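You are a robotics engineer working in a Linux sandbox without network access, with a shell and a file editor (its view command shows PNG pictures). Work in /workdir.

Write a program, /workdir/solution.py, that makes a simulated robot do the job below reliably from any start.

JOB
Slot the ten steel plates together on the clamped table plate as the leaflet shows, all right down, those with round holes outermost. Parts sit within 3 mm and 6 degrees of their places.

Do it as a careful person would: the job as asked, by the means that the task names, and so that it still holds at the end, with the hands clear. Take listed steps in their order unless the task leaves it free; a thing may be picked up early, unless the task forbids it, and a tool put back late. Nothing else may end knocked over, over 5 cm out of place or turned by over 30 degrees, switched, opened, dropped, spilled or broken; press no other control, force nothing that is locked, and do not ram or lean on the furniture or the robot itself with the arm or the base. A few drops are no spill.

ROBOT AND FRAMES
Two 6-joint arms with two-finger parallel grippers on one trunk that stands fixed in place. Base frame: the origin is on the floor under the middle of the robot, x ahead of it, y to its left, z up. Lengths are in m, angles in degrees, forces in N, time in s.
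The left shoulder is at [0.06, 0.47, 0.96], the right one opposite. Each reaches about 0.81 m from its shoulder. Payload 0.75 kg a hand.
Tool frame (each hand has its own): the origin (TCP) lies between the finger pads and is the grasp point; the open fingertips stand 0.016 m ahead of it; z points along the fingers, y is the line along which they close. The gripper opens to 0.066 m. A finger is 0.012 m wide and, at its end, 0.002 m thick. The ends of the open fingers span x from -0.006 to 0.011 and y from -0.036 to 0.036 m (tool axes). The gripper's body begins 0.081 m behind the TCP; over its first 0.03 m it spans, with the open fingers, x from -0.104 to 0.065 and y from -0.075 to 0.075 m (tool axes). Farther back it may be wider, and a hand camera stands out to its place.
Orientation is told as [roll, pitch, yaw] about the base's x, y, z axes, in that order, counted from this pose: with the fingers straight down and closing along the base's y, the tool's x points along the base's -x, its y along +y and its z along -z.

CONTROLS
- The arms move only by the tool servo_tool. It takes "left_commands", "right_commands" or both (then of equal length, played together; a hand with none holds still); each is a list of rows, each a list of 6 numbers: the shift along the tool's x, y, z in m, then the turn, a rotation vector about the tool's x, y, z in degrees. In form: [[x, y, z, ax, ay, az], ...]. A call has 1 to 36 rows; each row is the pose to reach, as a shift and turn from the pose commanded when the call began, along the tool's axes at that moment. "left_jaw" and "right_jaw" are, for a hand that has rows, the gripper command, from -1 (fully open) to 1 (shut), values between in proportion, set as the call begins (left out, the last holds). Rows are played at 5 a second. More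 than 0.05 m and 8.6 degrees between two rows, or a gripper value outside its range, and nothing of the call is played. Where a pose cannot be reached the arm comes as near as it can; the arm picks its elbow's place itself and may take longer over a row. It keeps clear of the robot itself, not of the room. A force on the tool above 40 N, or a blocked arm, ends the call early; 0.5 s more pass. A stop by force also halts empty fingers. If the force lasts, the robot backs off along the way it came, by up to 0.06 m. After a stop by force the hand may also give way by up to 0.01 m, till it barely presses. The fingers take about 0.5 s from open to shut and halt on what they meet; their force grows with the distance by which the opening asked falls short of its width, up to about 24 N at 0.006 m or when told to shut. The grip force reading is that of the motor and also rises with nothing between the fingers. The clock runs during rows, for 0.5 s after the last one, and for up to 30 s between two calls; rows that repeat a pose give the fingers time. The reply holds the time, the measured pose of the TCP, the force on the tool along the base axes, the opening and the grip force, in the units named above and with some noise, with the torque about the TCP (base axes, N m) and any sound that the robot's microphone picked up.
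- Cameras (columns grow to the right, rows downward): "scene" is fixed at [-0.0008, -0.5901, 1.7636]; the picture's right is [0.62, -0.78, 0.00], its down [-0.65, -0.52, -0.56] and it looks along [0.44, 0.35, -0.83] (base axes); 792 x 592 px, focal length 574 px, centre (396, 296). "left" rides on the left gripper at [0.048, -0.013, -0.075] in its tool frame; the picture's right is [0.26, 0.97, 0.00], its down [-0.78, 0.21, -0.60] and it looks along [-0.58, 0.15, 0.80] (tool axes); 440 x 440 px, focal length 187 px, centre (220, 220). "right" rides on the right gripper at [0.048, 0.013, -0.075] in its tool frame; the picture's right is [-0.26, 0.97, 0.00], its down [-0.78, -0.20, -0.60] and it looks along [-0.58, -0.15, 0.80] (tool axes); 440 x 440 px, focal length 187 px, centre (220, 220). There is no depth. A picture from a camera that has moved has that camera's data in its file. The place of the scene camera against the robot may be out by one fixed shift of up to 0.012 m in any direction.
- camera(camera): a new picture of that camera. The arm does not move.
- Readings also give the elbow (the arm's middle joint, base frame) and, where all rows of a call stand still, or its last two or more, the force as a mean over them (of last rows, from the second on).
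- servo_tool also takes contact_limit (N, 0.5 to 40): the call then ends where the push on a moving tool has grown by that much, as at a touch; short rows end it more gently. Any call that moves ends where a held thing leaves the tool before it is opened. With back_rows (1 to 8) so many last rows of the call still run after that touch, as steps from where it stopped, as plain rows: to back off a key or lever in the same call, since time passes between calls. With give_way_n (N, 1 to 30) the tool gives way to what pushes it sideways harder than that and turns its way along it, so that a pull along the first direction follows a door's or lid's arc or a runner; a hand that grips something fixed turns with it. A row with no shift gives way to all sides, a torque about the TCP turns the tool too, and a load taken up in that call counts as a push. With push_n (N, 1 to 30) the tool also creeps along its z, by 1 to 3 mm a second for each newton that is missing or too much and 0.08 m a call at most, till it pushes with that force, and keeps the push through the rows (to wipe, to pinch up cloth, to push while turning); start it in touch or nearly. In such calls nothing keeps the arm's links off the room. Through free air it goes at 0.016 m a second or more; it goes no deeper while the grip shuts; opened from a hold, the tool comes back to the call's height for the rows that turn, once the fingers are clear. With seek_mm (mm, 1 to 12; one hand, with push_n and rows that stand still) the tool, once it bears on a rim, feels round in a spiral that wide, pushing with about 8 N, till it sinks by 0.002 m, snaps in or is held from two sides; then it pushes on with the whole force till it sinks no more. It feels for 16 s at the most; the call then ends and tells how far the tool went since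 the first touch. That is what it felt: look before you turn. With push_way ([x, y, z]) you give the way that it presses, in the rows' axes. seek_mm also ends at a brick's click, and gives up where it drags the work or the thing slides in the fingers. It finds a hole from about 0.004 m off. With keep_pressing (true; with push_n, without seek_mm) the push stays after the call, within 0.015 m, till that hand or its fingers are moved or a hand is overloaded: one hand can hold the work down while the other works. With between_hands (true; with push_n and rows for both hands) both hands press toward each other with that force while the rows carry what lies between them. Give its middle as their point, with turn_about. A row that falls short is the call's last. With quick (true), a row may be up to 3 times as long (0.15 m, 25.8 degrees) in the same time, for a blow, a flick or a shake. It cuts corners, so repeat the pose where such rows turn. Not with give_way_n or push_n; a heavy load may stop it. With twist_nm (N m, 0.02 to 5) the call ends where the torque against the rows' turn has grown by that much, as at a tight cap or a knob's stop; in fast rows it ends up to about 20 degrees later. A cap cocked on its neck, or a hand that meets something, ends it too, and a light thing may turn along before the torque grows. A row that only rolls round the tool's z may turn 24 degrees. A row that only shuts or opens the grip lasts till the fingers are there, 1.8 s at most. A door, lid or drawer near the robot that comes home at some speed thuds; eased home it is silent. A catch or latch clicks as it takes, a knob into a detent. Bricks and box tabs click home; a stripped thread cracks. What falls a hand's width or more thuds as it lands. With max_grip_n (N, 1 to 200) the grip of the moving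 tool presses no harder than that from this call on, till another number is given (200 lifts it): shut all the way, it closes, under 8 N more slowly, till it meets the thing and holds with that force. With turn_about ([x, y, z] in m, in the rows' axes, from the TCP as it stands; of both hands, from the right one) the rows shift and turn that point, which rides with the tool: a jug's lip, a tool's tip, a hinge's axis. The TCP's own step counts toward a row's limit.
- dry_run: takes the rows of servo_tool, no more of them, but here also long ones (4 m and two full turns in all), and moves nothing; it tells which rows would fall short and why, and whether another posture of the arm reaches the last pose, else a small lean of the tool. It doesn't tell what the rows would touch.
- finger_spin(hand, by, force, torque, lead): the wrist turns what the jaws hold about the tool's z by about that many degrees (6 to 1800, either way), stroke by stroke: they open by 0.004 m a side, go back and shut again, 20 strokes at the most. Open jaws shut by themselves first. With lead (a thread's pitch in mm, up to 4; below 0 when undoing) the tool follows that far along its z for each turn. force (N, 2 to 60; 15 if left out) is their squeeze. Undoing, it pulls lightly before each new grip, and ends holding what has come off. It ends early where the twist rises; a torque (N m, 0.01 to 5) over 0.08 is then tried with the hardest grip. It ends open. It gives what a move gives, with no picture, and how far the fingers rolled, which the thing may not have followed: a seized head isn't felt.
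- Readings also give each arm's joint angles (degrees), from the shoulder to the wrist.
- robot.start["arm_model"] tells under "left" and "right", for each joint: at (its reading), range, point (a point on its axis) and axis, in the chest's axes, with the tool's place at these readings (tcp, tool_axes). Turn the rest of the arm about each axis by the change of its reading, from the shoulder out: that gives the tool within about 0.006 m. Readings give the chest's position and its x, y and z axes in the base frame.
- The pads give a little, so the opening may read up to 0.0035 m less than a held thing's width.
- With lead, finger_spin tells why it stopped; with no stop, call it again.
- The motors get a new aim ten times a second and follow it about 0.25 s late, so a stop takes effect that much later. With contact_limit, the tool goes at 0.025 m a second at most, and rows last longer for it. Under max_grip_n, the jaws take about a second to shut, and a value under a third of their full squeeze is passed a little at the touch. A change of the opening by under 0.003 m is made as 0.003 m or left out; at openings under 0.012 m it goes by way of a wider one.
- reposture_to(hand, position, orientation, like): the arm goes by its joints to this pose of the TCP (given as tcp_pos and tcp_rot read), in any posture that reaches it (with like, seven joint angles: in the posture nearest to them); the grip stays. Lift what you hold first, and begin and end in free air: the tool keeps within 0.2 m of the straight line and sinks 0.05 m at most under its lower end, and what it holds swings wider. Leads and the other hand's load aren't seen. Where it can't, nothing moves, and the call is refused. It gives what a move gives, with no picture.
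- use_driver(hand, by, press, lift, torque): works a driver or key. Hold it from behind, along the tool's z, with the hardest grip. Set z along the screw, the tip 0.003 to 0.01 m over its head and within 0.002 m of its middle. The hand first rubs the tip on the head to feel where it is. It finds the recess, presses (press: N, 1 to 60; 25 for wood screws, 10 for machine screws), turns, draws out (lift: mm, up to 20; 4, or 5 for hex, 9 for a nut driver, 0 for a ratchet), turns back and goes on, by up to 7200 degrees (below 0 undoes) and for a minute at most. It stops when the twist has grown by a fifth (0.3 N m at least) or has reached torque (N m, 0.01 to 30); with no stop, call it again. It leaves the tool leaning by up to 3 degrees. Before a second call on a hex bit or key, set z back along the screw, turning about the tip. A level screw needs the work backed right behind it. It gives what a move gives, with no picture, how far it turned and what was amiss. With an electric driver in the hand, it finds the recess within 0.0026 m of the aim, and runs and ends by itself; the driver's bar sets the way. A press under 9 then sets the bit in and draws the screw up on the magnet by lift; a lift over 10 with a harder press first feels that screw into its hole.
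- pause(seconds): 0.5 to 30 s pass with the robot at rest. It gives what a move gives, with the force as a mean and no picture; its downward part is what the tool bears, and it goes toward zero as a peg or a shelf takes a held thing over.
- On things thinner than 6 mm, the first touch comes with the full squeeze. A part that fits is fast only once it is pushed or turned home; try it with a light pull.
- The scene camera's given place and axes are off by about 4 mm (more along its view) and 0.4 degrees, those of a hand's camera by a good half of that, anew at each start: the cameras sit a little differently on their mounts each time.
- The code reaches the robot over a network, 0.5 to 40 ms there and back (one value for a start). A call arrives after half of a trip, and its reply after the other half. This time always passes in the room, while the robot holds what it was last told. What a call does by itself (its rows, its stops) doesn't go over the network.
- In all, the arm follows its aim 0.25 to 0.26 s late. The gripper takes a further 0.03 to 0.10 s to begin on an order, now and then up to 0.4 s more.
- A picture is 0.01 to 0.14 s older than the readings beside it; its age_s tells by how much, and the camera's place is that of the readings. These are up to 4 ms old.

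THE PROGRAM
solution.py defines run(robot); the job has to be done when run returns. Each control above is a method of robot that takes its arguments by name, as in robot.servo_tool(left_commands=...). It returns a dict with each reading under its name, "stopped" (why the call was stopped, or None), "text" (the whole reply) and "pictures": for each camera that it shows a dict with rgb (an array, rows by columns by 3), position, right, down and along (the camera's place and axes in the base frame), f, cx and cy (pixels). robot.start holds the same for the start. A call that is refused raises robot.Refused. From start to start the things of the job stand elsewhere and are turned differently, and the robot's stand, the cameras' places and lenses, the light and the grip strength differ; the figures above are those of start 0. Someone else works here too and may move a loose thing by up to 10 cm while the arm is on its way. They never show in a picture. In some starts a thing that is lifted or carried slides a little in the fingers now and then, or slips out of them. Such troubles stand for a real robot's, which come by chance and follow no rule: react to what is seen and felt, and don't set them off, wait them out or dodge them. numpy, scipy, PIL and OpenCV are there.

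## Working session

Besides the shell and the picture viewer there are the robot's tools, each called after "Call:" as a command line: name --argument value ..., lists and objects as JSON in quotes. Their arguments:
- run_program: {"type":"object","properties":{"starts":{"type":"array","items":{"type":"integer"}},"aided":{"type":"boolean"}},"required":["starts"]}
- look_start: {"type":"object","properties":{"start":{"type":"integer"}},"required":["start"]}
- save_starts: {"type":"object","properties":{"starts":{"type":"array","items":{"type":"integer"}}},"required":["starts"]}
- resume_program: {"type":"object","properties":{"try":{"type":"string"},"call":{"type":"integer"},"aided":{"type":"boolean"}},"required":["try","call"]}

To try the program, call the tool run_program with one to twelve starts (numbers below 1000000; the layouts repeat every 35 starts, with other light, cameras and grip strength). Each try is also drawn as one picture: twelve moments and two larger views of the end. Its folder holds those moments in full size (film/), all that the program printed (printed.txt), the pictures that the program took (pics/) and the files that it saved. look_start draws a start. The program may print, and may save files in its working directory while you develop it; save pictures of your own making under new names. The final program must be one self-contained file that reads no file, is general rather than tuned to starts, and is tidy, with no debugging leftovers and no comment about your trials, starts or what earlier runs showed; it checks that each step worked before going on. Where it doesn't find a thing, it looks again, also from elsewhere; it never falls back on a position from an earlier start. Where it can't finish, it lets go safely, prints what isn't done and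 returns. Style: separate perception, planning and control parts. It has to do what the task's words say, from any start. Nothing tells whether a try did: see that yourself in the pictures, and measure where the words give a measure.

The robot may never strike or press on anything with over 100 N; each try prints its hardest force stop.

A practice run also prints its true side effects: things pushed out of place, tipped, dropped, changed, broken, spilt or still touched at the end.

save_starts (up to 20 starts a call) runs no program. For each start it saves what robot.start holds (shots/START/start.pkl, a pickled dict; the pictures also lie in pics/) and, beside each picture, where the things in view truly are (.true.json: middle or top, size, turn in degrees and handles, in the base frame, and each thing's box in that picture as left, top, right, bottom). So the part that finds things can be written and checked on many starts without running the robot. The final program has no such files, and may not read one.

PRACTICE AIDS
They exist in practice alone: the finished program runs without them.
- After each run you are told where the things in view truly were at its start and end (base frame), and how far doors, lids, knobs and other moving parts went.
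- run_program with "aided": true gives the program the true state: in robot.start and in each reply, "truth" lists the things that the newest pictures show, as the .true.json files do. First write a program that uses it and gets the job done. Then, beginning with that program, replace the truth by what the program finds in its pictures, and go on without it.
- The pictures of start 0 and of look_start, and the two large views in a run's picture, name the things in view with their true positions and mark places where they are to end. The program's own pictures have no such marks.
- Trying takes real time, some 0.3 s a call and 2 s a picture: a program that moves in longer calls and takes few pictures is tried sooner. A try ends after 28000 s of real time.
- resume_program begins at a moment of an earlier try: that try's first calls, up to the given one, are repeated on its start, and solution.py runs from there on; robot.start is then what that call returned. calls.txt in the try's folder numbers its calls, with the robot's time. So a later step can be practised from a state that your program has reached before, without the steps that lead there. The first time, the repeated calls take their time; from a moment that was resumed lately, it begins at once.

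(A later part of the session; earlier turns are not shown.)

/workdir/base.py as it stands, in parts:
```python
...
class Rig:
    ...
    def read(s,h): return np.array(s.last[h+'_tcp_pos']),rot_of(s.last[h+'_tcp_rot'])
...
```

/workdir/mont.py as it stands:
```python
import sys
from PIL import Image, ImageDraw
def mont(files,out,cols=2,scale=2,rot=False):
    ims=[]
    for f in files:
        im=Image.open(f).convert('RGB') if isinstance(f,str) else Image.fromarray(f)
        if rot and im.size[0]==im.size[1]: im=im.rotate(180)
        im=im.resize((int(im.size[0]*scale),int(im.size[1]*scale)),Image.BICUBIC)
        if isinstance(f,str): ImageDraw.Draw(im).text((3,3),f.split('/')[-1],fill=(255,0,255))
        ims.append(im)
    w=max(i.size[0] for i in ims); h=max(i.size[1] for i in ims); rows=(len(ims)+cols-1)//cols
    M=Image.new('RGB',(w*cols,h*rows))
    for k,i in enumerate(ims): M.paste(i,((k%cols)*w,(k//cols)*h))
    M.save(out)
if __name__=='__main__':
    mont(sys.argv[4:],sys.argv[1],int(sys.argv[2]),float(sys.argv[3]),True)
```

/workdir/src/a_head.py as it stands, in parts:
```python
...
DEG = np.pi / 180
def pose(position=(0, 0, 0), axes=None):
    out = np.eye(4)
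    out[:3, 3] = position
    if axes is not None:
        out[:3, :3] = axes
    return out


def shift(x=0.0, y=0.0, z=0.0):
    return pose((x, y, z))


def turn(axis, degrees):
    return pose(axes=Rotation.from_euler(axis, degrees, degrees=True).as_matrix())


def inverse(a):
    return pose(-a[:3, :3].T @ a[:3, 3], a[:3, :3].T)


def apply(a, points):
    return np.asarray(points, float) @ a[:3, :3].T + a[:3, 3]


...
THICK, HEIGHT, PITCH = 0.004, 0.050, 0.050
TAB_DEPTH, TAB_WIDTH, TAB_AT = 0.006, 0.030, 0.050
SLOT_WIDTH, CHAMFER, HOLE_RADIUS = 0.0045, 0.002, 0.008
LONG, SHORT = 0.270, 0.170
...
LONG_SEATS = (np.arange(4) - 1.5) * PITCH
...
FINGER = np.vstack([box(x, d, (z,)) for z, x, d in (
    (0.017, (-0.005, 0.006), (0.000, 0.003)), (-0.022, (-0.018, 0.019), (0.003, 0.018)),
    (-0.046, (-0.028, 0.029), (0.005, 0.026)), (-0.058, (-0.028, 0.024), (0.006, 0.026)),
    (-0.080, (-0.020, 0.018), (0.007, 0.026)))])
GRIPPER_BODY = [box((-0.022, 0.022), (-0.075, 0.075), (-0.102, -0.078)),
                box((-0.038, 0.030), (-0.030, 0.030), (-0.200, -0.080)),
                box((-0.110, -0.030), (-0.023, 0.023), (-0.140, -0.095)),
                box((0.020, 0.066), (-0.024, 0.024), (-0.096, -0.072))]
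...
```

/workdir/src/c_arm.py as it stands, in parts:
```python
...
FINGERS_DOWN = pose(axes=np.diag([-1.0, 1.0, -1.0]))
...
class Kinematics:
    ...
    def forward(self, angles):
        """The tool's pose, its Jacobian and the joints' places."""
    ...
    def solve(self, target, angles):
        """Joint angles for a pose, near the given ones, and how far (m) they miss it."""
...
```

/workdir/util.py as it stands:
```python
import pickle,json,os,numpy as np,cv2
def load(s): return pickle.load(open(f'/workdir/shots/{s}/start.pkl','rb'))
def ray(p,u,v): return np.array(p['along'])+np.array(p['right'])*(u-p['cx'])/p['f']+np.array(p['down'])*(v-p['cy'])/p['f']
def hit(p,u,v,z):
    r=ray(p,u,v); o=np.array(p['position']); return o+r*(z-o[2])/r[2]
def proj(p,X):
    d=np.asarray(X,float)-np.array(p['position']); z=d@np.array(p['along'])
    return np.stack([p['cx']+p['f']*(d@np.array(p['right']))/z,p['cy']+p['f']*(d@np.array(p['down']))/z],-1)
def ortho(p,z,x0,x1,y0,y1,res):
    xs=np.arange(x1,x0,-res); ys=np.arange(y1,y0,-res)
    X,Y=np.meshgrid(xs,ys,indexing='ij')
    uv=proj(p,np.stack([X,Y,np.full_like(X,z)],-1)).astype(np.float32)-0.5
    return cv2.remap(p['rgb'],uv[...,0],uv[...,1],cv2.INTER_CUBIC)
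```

```bash
cd /workdir && cat runs/007_start2/log.txt | cut -c1-260; ls runs/007_start2 runs/007_start2/pics | head -80; python3 mont.py v/a.png 2 0.9 runs/007_start2/f002_left.png runs/007_start2/f003_left.png runs/007_start2/f004_left.png runs/007_start2/f005_left.png
```

```text
0 high left look: surprise [-0.6  2.5 -2.  -0.8 -0.1  1.4] err [-0.6  2.5 -2.  -0.8 -0.1  1.4] sup 0.67
   go left [-0.4 -0.3 -1.9 -0.3  0.1 -0. ] q [ 6. 33. 95. 43. 57. 69.] bias [[-0.0, 0.1, 0.0, 0.2, 0.0, 0.0], [0.0, 0.0, 0.0, 0.0, -0.0, -0.2]] F [2.3, 0.7, 3.1] w 0.0299
1 hover left look: surprise [ 0.1  0.5 -0.3  0.1 -0.1  0.2] err [-0.5  2.8 -2.3 -0.7 -0.3  1.5] sup 0.68
   held moved [ 0.  -0.  -0.1 -0.   0.  -0. ] sd [0.1 0.1 0.2 0.2 0.1 0. ] sup 0.72 centre [502.01 310.01 769.94] axes z [-0.    0.02 57.3 ] x [ 0.01 57.3  -0.02]
   go left [-0.3 -0.3 -0.5  0.1 -0.   0.2] q [ 7. 33. 96. 42. 56. 69.] bias [[0.0, 0.1, 0.0, 0.2, 0.0, 0.0], [0.0, 0.0, 0.1, 0.0, -0.2, -0.1]] F [-8.7, 1.4, 2.6] w 0.0299
   go left [-1.1 -0.6 -0.5 -0.1  0.2  0.1] q [ 6. 37. 96. 44. 54. 66.] bias [[0.0, 0.1, 0.1, 0.3, 0.0, 0.0], [0.0, 0.0, 0.1, 0.0, -0.2, -0.1]] F [2.7, 0.0, 2.6] w 0.0299
2 at left look: surprise [ 0.1 -0.1 -0.1 -0.   0.  -0. ] err [-0.3  2.7 -2.3 -0.7 -0.2  1.4] sup 0.68
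   held moved [-0.  0. -0.  0. -0.  0.] sd [0.1 0.1 0.2 0.1 0.2 0. ] sup 0.75 centre [501.98 309.98 769.94] axes z [ 0.03  0.   57.3 ] x [ 0.  57.3 -0. ]
   off [-0.9 -0.7 -0.5 -0.1  0.3  0.1]
   go left [-0.3  0.  -0.4  0.2  0.1 -0.2] q [ 6. 37. 96. 44. 54. 66.] bias [[0.0, 0.1, 0.1, 0.3, 0.0, 0.0], [0.1, 0.0, 0.0, -0.2, -0.1, 0.0]] F [-2.5, 0.1, -5.0] w 0.0299
shut 0.0038 19.7
3 shut left look: surprise [-0.   0.1  0.1  0.  -0.   0.1] err [-0.4  2.8 -2.2 -0.6 -0.2  1.5] sup 0.64
   held moved [-0.   4.5  0.4  6.8  0.  -0. ] sd [1.  0.2 1.4 0.2 0.8 0.1] sup 0.82 centre [500.07 309.96 770.17] axes z [ 6.79  0.04 56.89] x [ 0.   57.3  -0.04]
in hand [-0.4  3.9  0.5  6.5  0.2  0. ]
   go left [ 0.8 -1.5  2.4 -0.8  0.3  0.5] q [ 6. 33. 95. 43. 57. 70.] bias [[0.0, 0.1, 0.1, 0.3, 0.0, 0.0], [0.1, 0.0, 0.0, -0.2, -0.1, 0.0]] F [-2.2, -1.1, -10.5] w 0.0038
4 lifted left look: surprise [ 0.1  0.2 -0.3 -0.   0.   0. ] err [-0.3  2.7 -2.4 -0.7 -0.1  1.4] sup 0.65
   held moved [-0.   0.2  0.1  0.2  0.1 -0. ] sd [1.1 0.2 1.5 0.2 0.9 0.1] sup 0.76 centre [500.64 308.07 802.54] axes z [ 7.35  1.01 56.81] x [-0.34 57.29 -0.98]
   TRUTH long plain rib [0.504, 0.308, 0.802] -90.0 1 [0.772, 0.833]
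5 5 s later left look: surprise [ 0. -0.  0.  0.  0.  0.] err [-0.3  2.7 -2.3 -0.7 -0.1  1.4] sup 0.64
   held moved [ 0.   0.1  0.1  0.  -0.   0.1] sd [1.1 0.2 1.5 0.2 0.9 0.1] sup 0.71 centre [500.61 308.07 802.64] axes z [ 7.38  0.98 56.81] x [-0.45 57.29 -0.93]
   TRUTH long plain rib [0.504, 0.308, 0.802] -90.0 1 [0.772, 0.833]
   go left [-1.1 -1.2 -1.6 -0.5  0.5  0. ] q [ 6. 35. 95. 43. 56. 68.] bias [[-0.0, 0.3, 0.1, 0.3, 0.0, 0.0], [0.1, 0.0, 0.0, 0.1, 0.0, -0.1]] F [0.2, 0.4, -1.2] w 0.0038
   go left [ 0.1 -0.2 -0.3 -0.   0.   0.2] q [ 6. 36. 96. 43. 55. 68.] bias [[-0.0, 0.3, 0.1, 0.3, 0.0, 0.0], [0.1, 0.0, 0.0, 0.1, -0.0, -0.0]] F [3.4, 0.4, -0.4] w 0.0038
   go left [ 3.7 -7.1 11.  -2.4 -0.1  1.8] q [ 6. 37. 96. 47. 54. 66.] bias [[-0.0, 0.3, 0.1, 0.3, 0.0, 0.0], [0.1, 0.0, 0.0, 0.1, -0.0, -0.0]] F [-5.5, 2.1, 9.0] w 0.0038
   go left [ 0.  -0.5 -0.3  0.1 -0.1  0.1] q [ 7. 32. 95. 41. 58. 71.] bias [[-0.0, 0.3, 0.1, 0.3, -0.1, 0.1], [0.1, 0.0, 0.1, 0.1, -0.0, -0.0]] F [-3.3, 0.2, -5.1] w 0.0299
   TRUTH long plain rib [0.506, 0.302, 0.777] -88.0 3 [0.742, 0.813]
   go left [ 0.1 -0.3  1.8  0.2 -0.   0. ] q [ 3. 32. 96. 41. 59. 67.] bias [[-0.0, 0.2, 0.1, 0.3, -0.1, 0.1], [0.1, 0.0, 0.1, -0.0, -0.0, 0.2]] F [2.7, -1.9, 2.8] w 0.0299
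6 hover left look: surprise [ 0.2  0.3 -0.1  0.1 -0.  -0. ] err [-0.3  3.  -2.3 -0.6 -0.2  1.4] sup 0.71
   held moved [-0.2 -3.4  0.1  0.1 -0.2  1.8] sd [0.5 0.1 0.8 0.2 0.4 0.1] sup 0.57 centre [505.43 309.69 770.09] axes z [ 0.07 -0.21 57.3 ] x [-1.81 57.27  0.22]
   go left [ 0.7  0.9 -0.3  0.1 -0.2  0. ] q [ 3. 33. 96. 42. 58. 66.] bias [[-0.0, 0.2, 0.1, 0.3, -0.1, 0.1], [0.1, 0.0, 0.1, -0.0, -0.1, 0.1]] F [-1.4, -1.1, 2.0] w 0.0299
   go left [-0.3 -0.5  0.1 -0.1 -0.2 -0.2] q [ 3. 37. 96. 44. 55. 63.] bias [[0.0, 0.1, 0.2, 0.4, -0.1, 0.1], [0.1, 0.0, 0.1, -0.0, -0.1, -0.1]] F [1.5, 0.5, 4.0] w 0.0299
7 at left look: surprise [-0.2 -0.  -0.1  0.1  0.  -0. ] err [-0.5  2.9 -2.4 -0.6 -0.2  1.4] sup 0.70
   held moved [-0.4 -0.1  0.4 -0.1  0.  -0. ] sd [0.4 0.1 0.7 0.1 0.3 0.1] sup 0.51 centre [505.45 309.34 770.5 ] axes z [-0.07 -0.18 57.3 ] x [-1.8  57.27  0.17]
   off [-0.5 -0.5  0.  -0.1 -0.1 -0.2]
   go left [ 0.  -0.8 -1.   0.  -0.1  0. ] q [ 3. 37. 96. 44. 55. 63.] bias [[0.0, 0.1, 0.2, 0.4, -0.1, 0.0], [0.1, 0.0, 0.1, 0.0, -0.1, -0.1]] F [-5.7, 0.4, 2.6] w 0.0299
shut 0.0038 20.3
8 shut left look: surprise [ 0.   0.2 -0.2 -0.1  0.   0. ] err [-0.4  3.1 -2.6 -0.7 -0.2  1.4] sup 0.64
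   held moved [-0.2  1.3  2.2  4.4  0.7 -1.1] sd [1.4 0.2 1.4 0.2 1.7 0.1] sup 0.74 centre [505.87 309.36 772.62] axes z [ 4.3   0.62 57.13] x [-0.74 57.29 -0.57]
in hand [-0.4 -1.8  4.   4.2  0.7  0.3]
   go left [-0.1 -0.9  1.7 -0.4  0.2  0.1] q [ 3. 33. 96. 42. 58. 67.] bias [[0.0, 0.1, 0.2, 0.4, -0.1, 0.0], [0.1, 0.0, 0.1, 0.0, -0.1, -0.1]] F [-1.9, 0.4, -10.4] w 0.0038
9 lifted left look: surprise [-0.1 -0.1 -0.4  0.  -0.1  0.1] err [-0.4  2.7 -2.7 -0.6 -0.2  1.5] sup 0.64
   held moved [ 0.2  0.5  0.   0.2  1.5 -0.6] sd [1.5 0.2 1.4 0.2 2.2 0.1] sup 0.77 centre [505.44 308.76 804.37] axes z [ 4.64  2.49 57.05] x [-0.34 57.24 -2.47]
   TRUTH long plain rib [0.504, 0.3, 0.809] -90.0 4 [0.773, 0.845]
10 5 s later left look: surprise [ 0.  -0.  -0.1  0.  -0.   0. ] err [-0.4  2.6 -2.8 -0.6 -0.2  1.5] sup 0.62
   held moved [ 0.1  0.  -0.1  0.   0.4  0. ] sd [1.5 0.4 1.4 0.5 2.3 0.2] sup 0.75 centre [505.48 308.98 804.32] axes z [ 4.67  2.9  57.03] x [-0.4  57.22 -2.87]
   TRUTH long plain rib [0.504, 0.3, 0.809] -90.0 4 [0.773, 0.845]
   go left [ 1.9 -6.2  2.5 -2.1  0.5  1.7] q [ 3. 34. 96. 45. 57. 66.] bias [[0.0, 0.2, 0.2, 0.6, -0.1, 0.0], [0.1, 0.0, 0.1, 0.0, -0.1, -0.1]] F [1.4, 0.6, -0.1] w 0.0038
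   go left [-0.3 -1.2  0.2 -0.5  0.   0.4] q [ 3. 35. 97. 43. 56. 65.] bias [[0.0, 0.2, 0.2, 0.6, -0.1, 0.0], [0.1, 0.0, 0.1, 0.3, -0.2, -0.2]] F [0.8, -0.4, -1.2] w 0.0038
   go left [ 2.2 -5.3  4.  -1.8  0.6  1.6] q [ 3. 37. 96. 46. 55. 64.] bias [[0.0, 0.2, 0.2, 0.6, -0.1, 0.0], [0.1, 0.0, 0.1, 0.3, -0.2, -0.2]] F [-9.6, 0.2, -0.5] w 0.0038
   go left [-0.9  0.3 -0.4  0.2  0.1 -0.3] q [ 3. 32. 96. 41. 59. 68.] bias [[0.0, 0.2, 0.2, 0.6, -0.1, 0.0], [0.1, 0.0, 0.1, 0.1, -0.2, -0.2]] F [-0.6, 0.8, -5.4] w 0.0299
   TRUTH long plain rib [0.507, 0.296, 0.778] -88.0 3 [0.742, 0.813]
   go left [-1.4  1.4  0.5  0.1  0.   0. ] q [-0. 32. 96. 41. 60. 65.] bias [[0.0, 0.1, 0.4, 0.6, -0.1, 0.0], [0.0, 0.0, 0.1, 0.1, -0.2, -0.2]] F [2.1, -0.3, 3.1] w 0.0299
11 hover left look: surprise [-0.1  0.1 -0.2 -0.  -0.1  0. ] err [-0.5  2.9 -2.6 -0.7 -0.3  1.4] sup 0.68
   held moved [ 0.2 -3.8 -0.2  0.1 -0.1  2.1] sd [0.5 0.2 0.8 0.2 0.5 0.1] sup 0.53 centre [505.88 310.15 769.78] axes z [ 0.11 -0.1  57.3 ] x [-2.07 57.26  0.1 ]
   go left [-1.5  0.9 -0.9 -0.1  0.4  0.1] q [-0. 33. 96. 41. 60. 65.] bias [[-0.0, 0.1, 0.4, 0.6, -0.1, 0.0], [0.0, 0.0, 0.2, 0.1, -0.1, -0.2]] F [-9.1, 1.2, 2.5] w 0.0299
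   go left [ 0.5 -0.5  0.3  0.3 -0.2 -0. ] q [ 0. 37. 96. 42. 56. 62.] bias [[0.0, 0.0, 0.4, 0.5, -0.1, 0.0], [0.0, 0.0, 0.2, 0.1, -0.2, -0.1]] F [2.8, 0.6, 2.7] w 0.0299
12 at left look: surprise [-0.   0.  -0.  -0.  -0.   0.1] err [-0.5  3.  -2.6 -0.7 -0.3  1.5] sup 0.69
   held moved [-0.5  0.  -0.1 -0.2  0.2  0.1] sd [0.5 0.1 0.7 0.1 0.4 0.1] sup 0.49 centre [505.8  309.76 769.65] axes z [-0.06  0.07 57.3 ] x [-2.17 57.25 -0.07]
   off [ 0.4 -0.4  0.2  0.3 -0.2  0. ]
   go left [-0.4 -0.3 -0.4  0.2 -0.  -0.1] q [ 0. 37. 96. 42. 57. 61.] bias [[0.0, 0.0, 0.4, 0.4, -0.1, 0.0], [0.1, 0.0, 0.2, 0.1, -0.2, -0.1]] F [-9.2, -0.8, 2.4] w 0.0299
shut 0.0038 20.7
13 shut left look: surprise [-0.1  0.  -0.1  0.1  0.  -0. ] err [-0.6  3.  -2.6 -0.6 -0.2  1.5] sup 0.65
   held moved [ 0.5  2.1  1.9  4.4  0.9 -1.5] sd [1.4 0.2 1.4 0.2 1.5 0.2] sup 0.70 centre [505.38 310.58 771.5 ] axes z [ 4.27  1.06 57.13] x [-0.69 57.28 -1.01]
in hand [ 0.2 -2.1  2.1  4.2  1.1  0.6]
   go left [ 0.5 -0.2  1.2 -0.3  0.2 -0.1] q [-0. 33. 96. 41. 60. 65.] bias [[0.0, 0.0, 0.4, 0.4, -0.1, 0.0], [0.1, 0.0, 0.2, 0.1, -0.2, -0.1]] F [-2.4, 0.0, -10.7] w 0.0038
14 lifted left look: surprise [ 0.1  0.   0.3 -0.1 -0.  -0.1] err [-0.3  2.7 -2.3 -0.7 -0.2  1.4] sup 0.64
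   held moved [-0.4  5.9 -0.1  3.  -1.   0.9] sd [1.5 0.2 1.4 0.2 2.4 0.1] sup 0.64 centre [501.19 309.1  803.57] axes z [ 7.47  0.46 56.8 ] x [-1.28 57.28 -0.29]
   TRUTH long plain rib [0.504, 0.301, 0.794] -90.0 13 [0.737, 0.852]
15 5 s later left look: surprise [ 0.   0.1 -0.1 -0.  -0.  -0. ] err [-0.3  2.7 -2.4 -0.7 -0.2  1.4] sup 0.65
   held moved [-0.6  0.2 -0.8  0.3 -4.4  0.1] sd [1.5 0.4 1.1 0.5 1.1 0.2] sup 0.59 centre [501.08 306.73 802.86] axes z [ 7.79 -3.93 56.63] x [-0.77 57.15  4.07]
   TRUTH long plain rib [0.504, 0.301, 0.794] -91.0 13 [0.737, 0.852]
   go left [ 2.5 -6.7  4.8 -2.1 -0.1  1. ] q [ 0. 34. 96. 44. 59. 63.] bias [[0.1, 0.0, 0.4, 0.7, -0.1, 0.0], [0.1, 0.0, 0.2, 0.1, 0.0, -0.3]] F [2.3, 1.0, 2.1] w 0.0041
   go left [ 0.4 -1.8  1.  -0.5 -0.2  0. ] q [ 0. 35. 96. 42. 58. 63.] bias [[0.1, -0.0, 0.4, 0.7, -0.1, 0.0], [0.1, 0.0, 0.2, 0.4, 0.0, -0.4]] F [3.2, -1.2, 1.5] w 0.0038
   go left [ 2.8 -5.1  9.  -2.4 -0.1  1.6] q [-0. 37. 97. 45. 57. 61.] bias [[0.1, -0.0, 0.4, 0.7, -0.1, 0.0], [0.1, 0.0, 0.2, 0.4, 0.0, -0.4]] F [-4.2, 1.0, 10.7] w 0.0043
   go left [ 0.3  1.8  0.1  0.   0.1 -0.2] q [-0. 32. 96. 40. 61. 66.] bias [[-0.0, -0.0, 0.4, 0.7, 0.0, -0.0], [0.1, 0.1, 0.1, 0.2, 0.0, -0.4]] F [-1.0, 0.1, -5.2] w 0.0302
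   TRUTH long plain rib [0.504, 0.293, 0.776] -91.0 3 [0.74, 0.812]
   go left [-0.6  0.4 -0.5  0.3  0.  -0.3] q [ 3. 31. 96. 40. 60. 68.] bias [[0.0, -0.0, 0.4, 0.4, 0.0, -0.0], [0.1, 0.0, 0.1, 0.2, 0.0, -0.4]] F [7.4, 1.3, -4.9] w 0.0302
16 hover left look: surprise [-0.1 -0.2 -0.2  0.   0.  -0.1] err [-0.5  2.7 -2.5 -0.7 -0.2  1.4] sup 0.69
   held moved [-0.2 -1.7 -0.2 -0.   0.1 -0.9] sd [0.7 0.1 0.8 0.2 0.5 0.1] sup 0.56 centre [503.64 309.81 769.78] axes z [-0.04  0.11 57.3 ] x [ 0.92 57.29 -0.11]
   go left [ 1.   0.8 -0.1 -0.1  0.   0.4] q [ 2. 32. 96. 41. 59. 67.] bias [[0.0, 0.0, 0.3, 0.5, 0.0, -0.0], [0.0, 0.0, 0.1, 0.2, -0.0, -0.3]] F [1.7, 0.1, 3.7] w 0.0302
   go left [-0.9  0.7 -1.5  0.2  0.4  0.3] q [ 3. 36. 96. 43. 56. 65.] bias [[0.0, 0.1, 0.4, 0.4, 0.0, -0.0], [0.0, 0.0, 0.1, 0.2, -0.0, -0.1]] F [0.5, 1.1, 2.4] w 0.0302
17 at left look: surprise [-0.  0. -0.  0.  0.  0.] err [-0.5  3.  -2.5 -0.6 -0.2  1.5] sup 0.71
   held moved [-0.2  0.1 -0.3 -0.2  0.1  0. ] sd [0.6 0.1 0.7 0.1 0.4 0.1] sup 0.47 centre [503.5  309.62 769.51] axes z [-0.21  0.19 57.3 ] x [ 0.88 57.29 -0.18]
   off [-0.9  0.8 -1.5  0.2  0.5  0.3]
   go left [ 0.6  0.6  0.2  0.2 -0.1  0.2] q [ 3. 35. 96. 43. 56. 64.] bias [[0.0, 0.1, 0.4, 0.4, 0.0, -0.0], [0.0, 0.0, 0.1, 0.2, -0.0, -0.0]] F [-1.4, -0.2, -4.1] w 0.0302
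shut 0.0038 19.4
18 shut left look: surprise [-0.1 -0.   0.   0.   0.   0. ] err [-0.5  2.9 -2.5 -0.6 -0.2  1.5] sup 0.67
   held moved [-0.1  0.1 -1.3  4.2 -0.9  0.2] sd [1.6 0.2 1.7 0.2 1.8 0.1] sup 0.61 centre [505.04 309.11 768.14] axes z [ 3.97 -0.76 57.15] x [ 0.71 57.29  0.72]
in hand [-1.4 -0.7 -2.   4.3 -0.6 -0.6]
   go left [-0.4 -1.9  0.8 -0.3  0.1 -0.3] q [ 3. 32. 96. 41. 59. 67.] bias [[0.0, 0.1, 0.4, 0.4, 0.0, -0.0], [0.0, 0.0, 0.1, 0.2, -0.0, -0.0]] F [-2.7, 1.0, -10.0] w 0.0038
19 lifted left look: surprise [ 0.   0.3  0.2 -0.  -0.   0. ] err [-0.3  3.  -2.3 -0.7 -0.2  1.4] sup 0.60
   held moved [ 0.9 -0.8 -1.3 -0.1 -1.3  1. ] sd [1.3 0.5 1.5 0.6 1.2 0.2] sup 0.52 centre [505.33 307.42 797.94] axes z [ 3.89 -1.76 57.14] x [ 0.05 57.27  1.76]
   TRUTH long plain rib [0.504, 0.296, 0.8] -91.0 14 [0.74, 0.86]
20 5 s later left look: surprise [-0.1  0.  -0.  -0.  -0.  -0. ] err [-0.4  3.  -2.4 -0.7 -0.3  1.4] sup 0.61
   held moved [ 0.4  0.2 -0.9  0.1 -1.5  0.1] sd [1.3 0.2 1.4 0.3 1.  0.2] sup 0.53 centre [505.17 307.25 797.06] axes z [ 4.   -3.26 57.06] x [ 0.06 57.2   3.26]
   TRUTH long plain rib [0.504, 0.296, 0.8] -91.0 14 [0.74, 0.86]
   go left [ 2.2 -6.5  3.9 -2.2  0.1  1.1] q [ 3. 33. 96. 44. 58. 66.] bias [[0.0, 0.1, 0.4, 0.6, 0.0, -0.0], [0.0, 0.0, 0.1, 0.2, 0.1, -0.3]] F [1.4, -0.2, 1.1] w 0.0041
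   go left [ 0.4 -1.1  0.2 -0.4 -0.1  0.1] q [ 3. 34. 96. 43. 57. 65.] bias [[0.0, 0.2, 0.4, 0.6, 0.0, -0.0], [0.0, 0.0, 0.1, 0.5, 0.1, -0.4]] F [0.5, 0.3, 1.8] w 0.0038
   go left [ 1.4 -4.9  4.2 -2.   0.2  1.3] q [ 2. 36. 96. 45. 56. 63.] bias [[0.0, 0.2, 0.4, 0.6, 0.0, -0.0], [0.0, 0.0, 0.1, 0.5, 0.1, -0.4]] F [-4.8, 1.1, 4.9] w 0.0041
   go left [ 0.4  0.2  1.1  0.4 -0.5 -0.4] q [ 3. 31. 96. 40. 60. 68.] bias [[0.1, 0.2, 0.4, 0.6, -0.1, -0.1], [0.0, -0.1, 0.1, 0.3, 0.1, -0.4]] F [4.1, -0.3, -4.6] w 0.0302
   TRUTH long plain rib [0.504, 0.288, 0.776] -91.0 3 [0.74, 0.811]
runs/007_start2:
calls.txt
f000_left.png
f001_left.png
f002_left.png
f003_left.png
f004_left.png
f005_left.png
f006_left.png
f007_left.png
f008_left.png
f009_left.png
f010_left.png
f011_left.png
f012_left.png
f013_left.png
f014_left.png
f015_left.png
f016_left.png
f017_left.png
f018_left.png
f019_left.png
f020_left.png
film
film.png
log.txt
pics
printed.txt
solution.py

runs/007_start2/pics:
000_left.json
000_left.png
000_right.json
000_right.png
000_scene.json
000_scene.png
004_left.json
004_left.png
007_left.json
007_left.png
010_left.json
010_left.png
014_left.json
014_left.png
016_left.json
016_left.png
017_scene.json
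017_scene.png
020_left.json
020_left.png
021_scene.json
021_scene.png
028_scene.json
028_scene.png
030_left.json
030_left.png
034_left.json
034_left.png
037_left.json
037_left.png
040_left.json
040_left.png
041_scene.json
041_scene.png
044_left.json
044_left.png
045_scene.json
045_scene.png
052_scene.json
052_scene.png
054_left.json
054_left.png
058_left.json
058_left.png
061_left.json
061_left.png
064_left.json
064_left.png
065_scene.json
```

View /workdir/v/a.png

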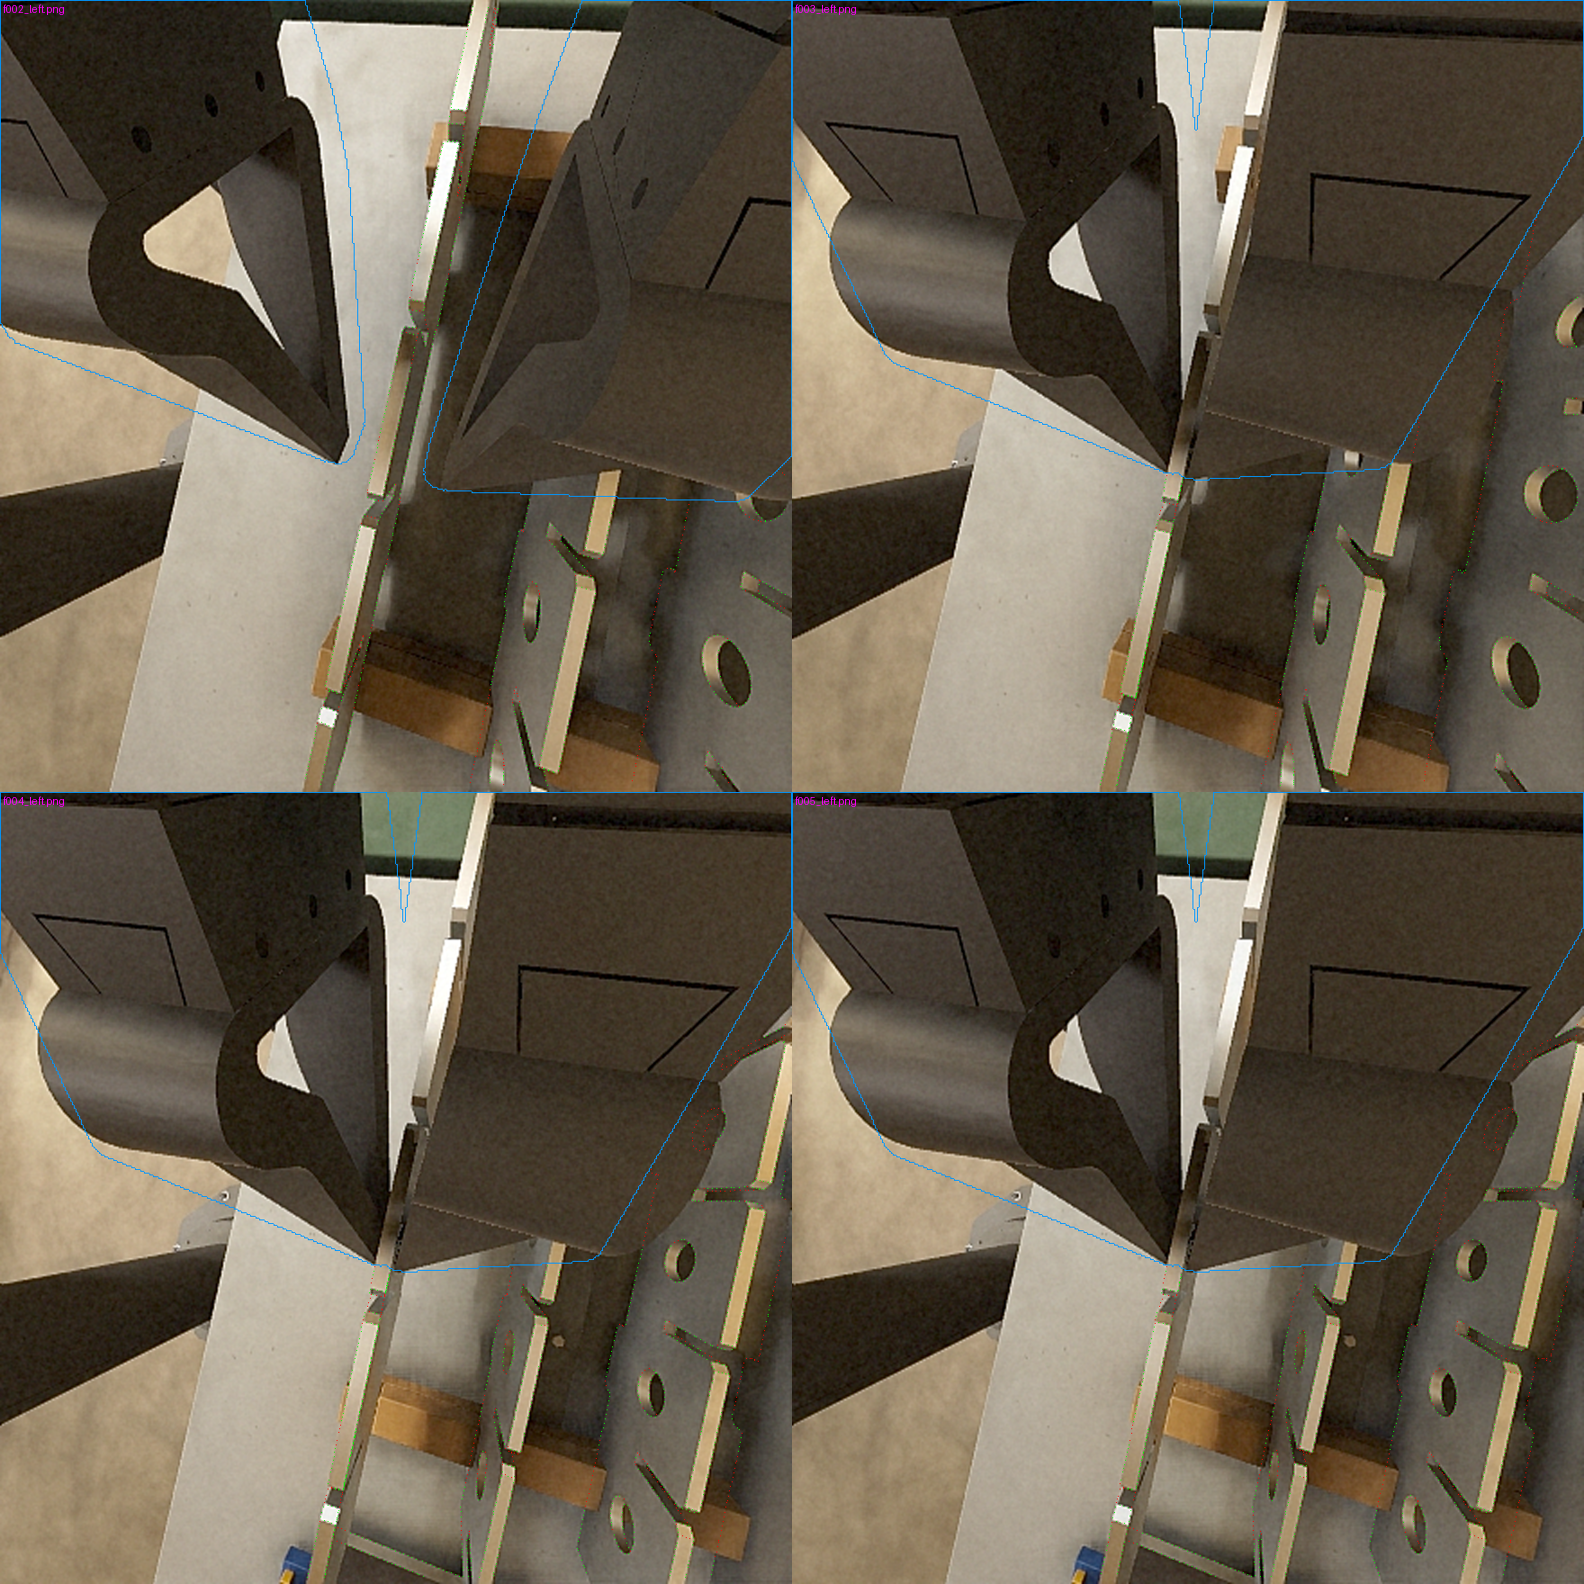

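View /workdir/start0/pics/000_scene.png

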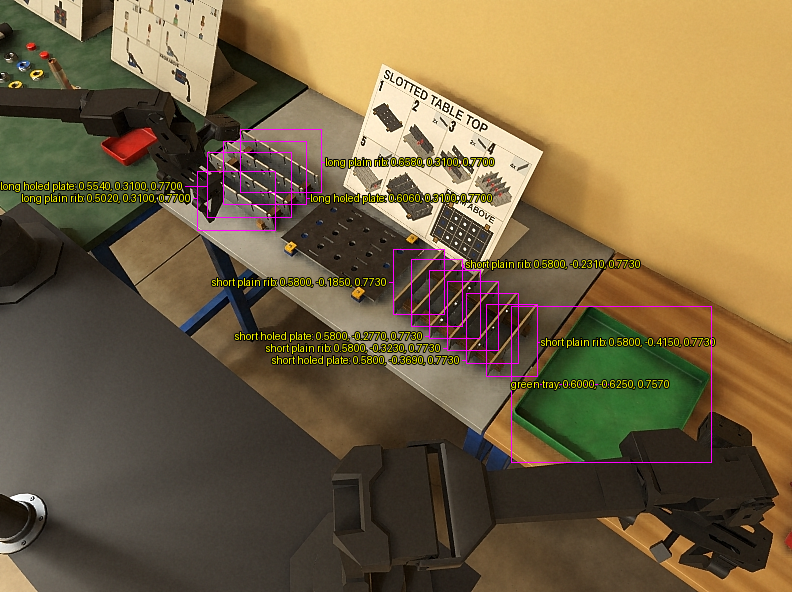

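```bash
cd /workdir && cat > p1.py <<'EOF'
exec(open('src/a_head.py').read()); exec(open('src/b_track.py').read()); exec(open('src/c_arm.py').read())
import util
np.set_printoptions(suppress=True,linewidth=200,precision=1)
st=util.load(2)
chest=pose(st['chest position'],np.array(st['chest axes']).T)
K={h:Kinematics(st['arm_model'][h],chest) for h in ('left','right')}
def skin(c,step=0.003):
    from scipy.spatial import ConvexHull
    out=[]
    for a,b,d in c[ConvexHull(c).simplices]:
        n=int(max(np.linalg.norm(b-a),np.linalg.norm(d-a))/step)+1
        out+=[a+(b-a)*i/n+(d-a)*j/n for i in range(n+1) for j in range(n+1-i)]
    out=np.array(out); _,k=np.unique(np.round(out/step),axis=0,return_index=True); return out[k]
FS=skin(FINGER,0.002); BS=np.vstack([skin(b,0.005) for b in GRIPPER_BODY])
def pts(w): return np.vstack([(FS+(0,w/2,0))*(1,s,1) for s in (-1,1)]),BS
def gap(P,plates):
    g=P[:,2].min()-0.754
    for T,L in plates:
        d=np.abs(apply(inverse(T),P)-(0,0,0.025))-(L/2,0.002,0.025)
        g=min(g,(np.linalg.norm(np.maximum(d,0),axis=1)+np.minimum(d.max(1),0)).min())
    return g
def grip(at,depth,lean): return shift(at,0,HEIGHT-depth)@turn('y',lean)@FINGERS_DOWN
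def seat(k): return pose((0.58+LONG_SEATS[k],0.005,0.754))@turn('z',90)
def leaning(S,phi,s): return S@shift(0,SLOT_WIDTH/2,0)@turn('x',-phi)@shift(0,-THICK/2,TAB_DEPTH-s)
def reach(h,T): return np.linalg.norm(apply(T,(0,0,-WR))-K[h].shoulder)
t,J,p=K['left'].forward(K['left'].rest); WR=np.linalg.norm(t[:3,3]-p[4])
if __name__=='__main__':
    print(WR,K['left'].shoulder,np.degrees(K['left'].limits))
    for e in (12,16,20,24,28,32):
        q=K['left'].rest.copy(); q[2]=e*DEG; print(e,'%.4f'%reach('left',K['left'].forward(q)[0]))
    obst=[(seat(1),LONG),(seat(2),LONG),(pose((0.554,0.31,0.748))@turn('z',90),LONG)]
    for depth in (0.005,0.0):
      for at in (0,0.02,0.03,0.04):
        row=[]
        for lean in (20,25,30,35,40):
            for phi in range(5,50):
                T=leaning(seat(3),phi,0.002)@grip(at,depth,lean)
                if reach('left',T)<0.598: break
            f,b=pts(0.004)
            row.append('l%d phi %d f %.0f b %.0f'%(lean,phi,1000*gap(apply(T,f),obst),1000*gap(apply(T,b),obst)))
        print(depth,at,' | '.join(row))
    for k in (1,2):
      for at in (0,0.015,0.03):
        row=[]
        for lean in (25,30,35,40):
            for phi in range(0,50):
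                T=leaning(seat(k),phi,0.002)@grip(at,0.005,lean)
                if reach('left',T)<0.598: break
            row.append('l%d phi %d'%(lean,phi))
        print('seat',k,at,row)
    for at in (0,0.015,0.03):
        print('rack far',at,['%.4f'%reach('left',pose((0.658,0.31,0.748))@turn('z',90)@grip(at,0.005,l)) for l in (25,30,35,40)])
    for y in (-0.185,-0.323,-0.369,-0.415):
        for lean in (15,25,36):
            T=pose((0.58,y,0.748))@turn('z',180)@grip(0.044,0.003,lean)
            out=[]
            for j7 in (-170,170):
                q,m=K['right'].solve(T,np.radians([10,20,90,0,50,j7])); out.append(np.degrees(q))
            print(y,lean,*out)
EOF
python3 p1.py
```

```text
0.19982164547415776 [0.1 0.5 1. ] [[-175.  175.]
 [-104.   70.]
 [   2.  178.]
 [-175.  175.]
 [-105.  126.]
 [-175.  175.]]
12 0.6058
16 0.6053
20 0.6040
24 0.6020
28 0.5993
32 0.5959
0.005 0 l20 phi 39 f -2 b 15 | l25 phi 36 f -2 b 14 | l30 phi 34 f -2 b 10 | l35 phi 32 f -2 b 3 | l40 phi 31 f -2 b -1
0.005 0.02 l20 phi 34 f -2 b 19 | l25 phi 31 f -2 b 18 | l30 phi 29 f -2 b 15 | l35 phi 27 f -2 b 11 | l40 phi 26 f -2 b 7
0.005 0.03 l20 phi 32 f -2 b 21 | l25 phi 29 f -2 b 20 | l30 phi 27 f -2 b 17 | l35 phi 25 f -1 b 13 | l40 phi 24 f -2 b 9
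0.005 0.04 l20 phi 29 f -2 b 24 | l25 phi 27 f -1 b 21 | l30 phi 25 f 0 b 18 | l35 phi 24 f -0 b 14 | l40 phi 22 f 0 b 11
0.0 0 l20 phi 38 f -2 b 21 | l25 phi 35 f -2 b 20 | l30 phi 33 f -2 b 15 | l35 phi 31 f -2 b 6 | l40 phi 30 f -2 b 1
0.0 0.02 l20 phi 33 f -2 b 25 | l25 phi 30 f -2 b 24 | l30 phi 28 f -1 b 21 | l35 phi 27 f -1 b 16 | l40 phi 26 f -2 b 11
0.0 0.03 l20 phi 31 f -2 b 27 | l25 phi 28 f -0 b 25 | l30 phi 26 f 1 b 23 | l35 phi 25 f 1 b 18 | l40 phi 24 f 0 b 14
0.0 0.04 l20 phi 29 f -1 b 29 | l25 phi 26 f 2 b 27 | l30 phi 25 f 2 b 23 | l35 phi 23 f 3 b 20 | l40 phi 22 f 2 b 16
seat 1 0 ['l25 phi 9', 'l30 phi 6', 'l35 phi 3', 'l40 phi 1']
seat 1 0.015 ['l25 phi 6', 'l30 phi 3', 'l35 phi 0', 'l40 phi 0']
seat 1 0.03 ['l25 phi 3', 'l30 phi 0', 'l35 phi 0', 'l40 phi 0']
seat 2 0 ['l25 phi 22', 'l30 phi 19', 'l35 phi 17', 'l40 phi 15']
seat 2 0.015 ['l25 phi 19', 'l30 phi 16', 'l35 phi 14', 'l40 phi 12']
seat 2 0.03 ['l25 phi 16', 'l30 phi 13', 'l35 phi 11', 'l40 phi 9']
rack far 0 ['0.6029', '0.6010', '0.5997', '0.5990']
rack far 0.015 ['0.6012', '0.5997', '0.5988', '0.5984']
rack far 0.03 ['0.5999', '0.5988', '0.5982', '0.5982']
-0.185 15 [  33.9   43.7   75.9  -11.2   48.4 -139.6] [ 33.9  43.7  75.9 -11.2  48.4 220.4]
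-0.185 25 [  36.1   40.4   85.   -24.8   36.5 -126.3] [ 36.1  40.4  85.  -24.8  36.5 233.7]
-0.185 36 [ 38.5  38.8  93.  -51.1  28.1 -99.7] [ 38.5  38.8  93.  -51.1  28.1 260.3]
-0.323 15 [  19.1   33.7   95.4   -8.1   37.  -155. ] [ 19.1  33.7  95.4  -8.1  37.  205. ]
-0.323 25 [  20.6   30.9  103.9  -22.2   23.2 -140.7] [ 20.6  30.9 103.9 -22.2  23.2 219.3]
-0.323 36 [ 22.3  29.7 111.7 -70.7  13.7 -91.5] [ 22.3  29.7 111.7 -70.7  13.7 268.5]
-0.369 15 [  13.4   31.8   98.9   -6.1   34.7 -162.1] [ 13.4  31.8  98.9  -6.1  34.7 197.9]
-0.369 25 [  14.5   29.   107.4  -17.9   20.1 -150. ] [ 14.5  29.  107.4 -17.9  20.1 210. ]
-0.369 36 [ 15.7  28.  115.4 -79.9   9.3 -87.4] [ 15.7  28.  115.4 -79.9   9.3 272.6]
-0.415 15 [   7.4   30.6  101.2   -3.5   33.3 -170. ] [  7.4  30.6 101.2  -3.5  33.3 190. ]
-0.415 25 [   8.    27.9  109.7  -11.1   17.9 -162.3] [  8.   27.9 109.7 -11.1  17.9 197.7]
-0.415 36 [  8.7  26.9 117.7 -93.    5.1 -79.9] [  8.7  26.9 117.7 -93.    5.1 280.1]
```

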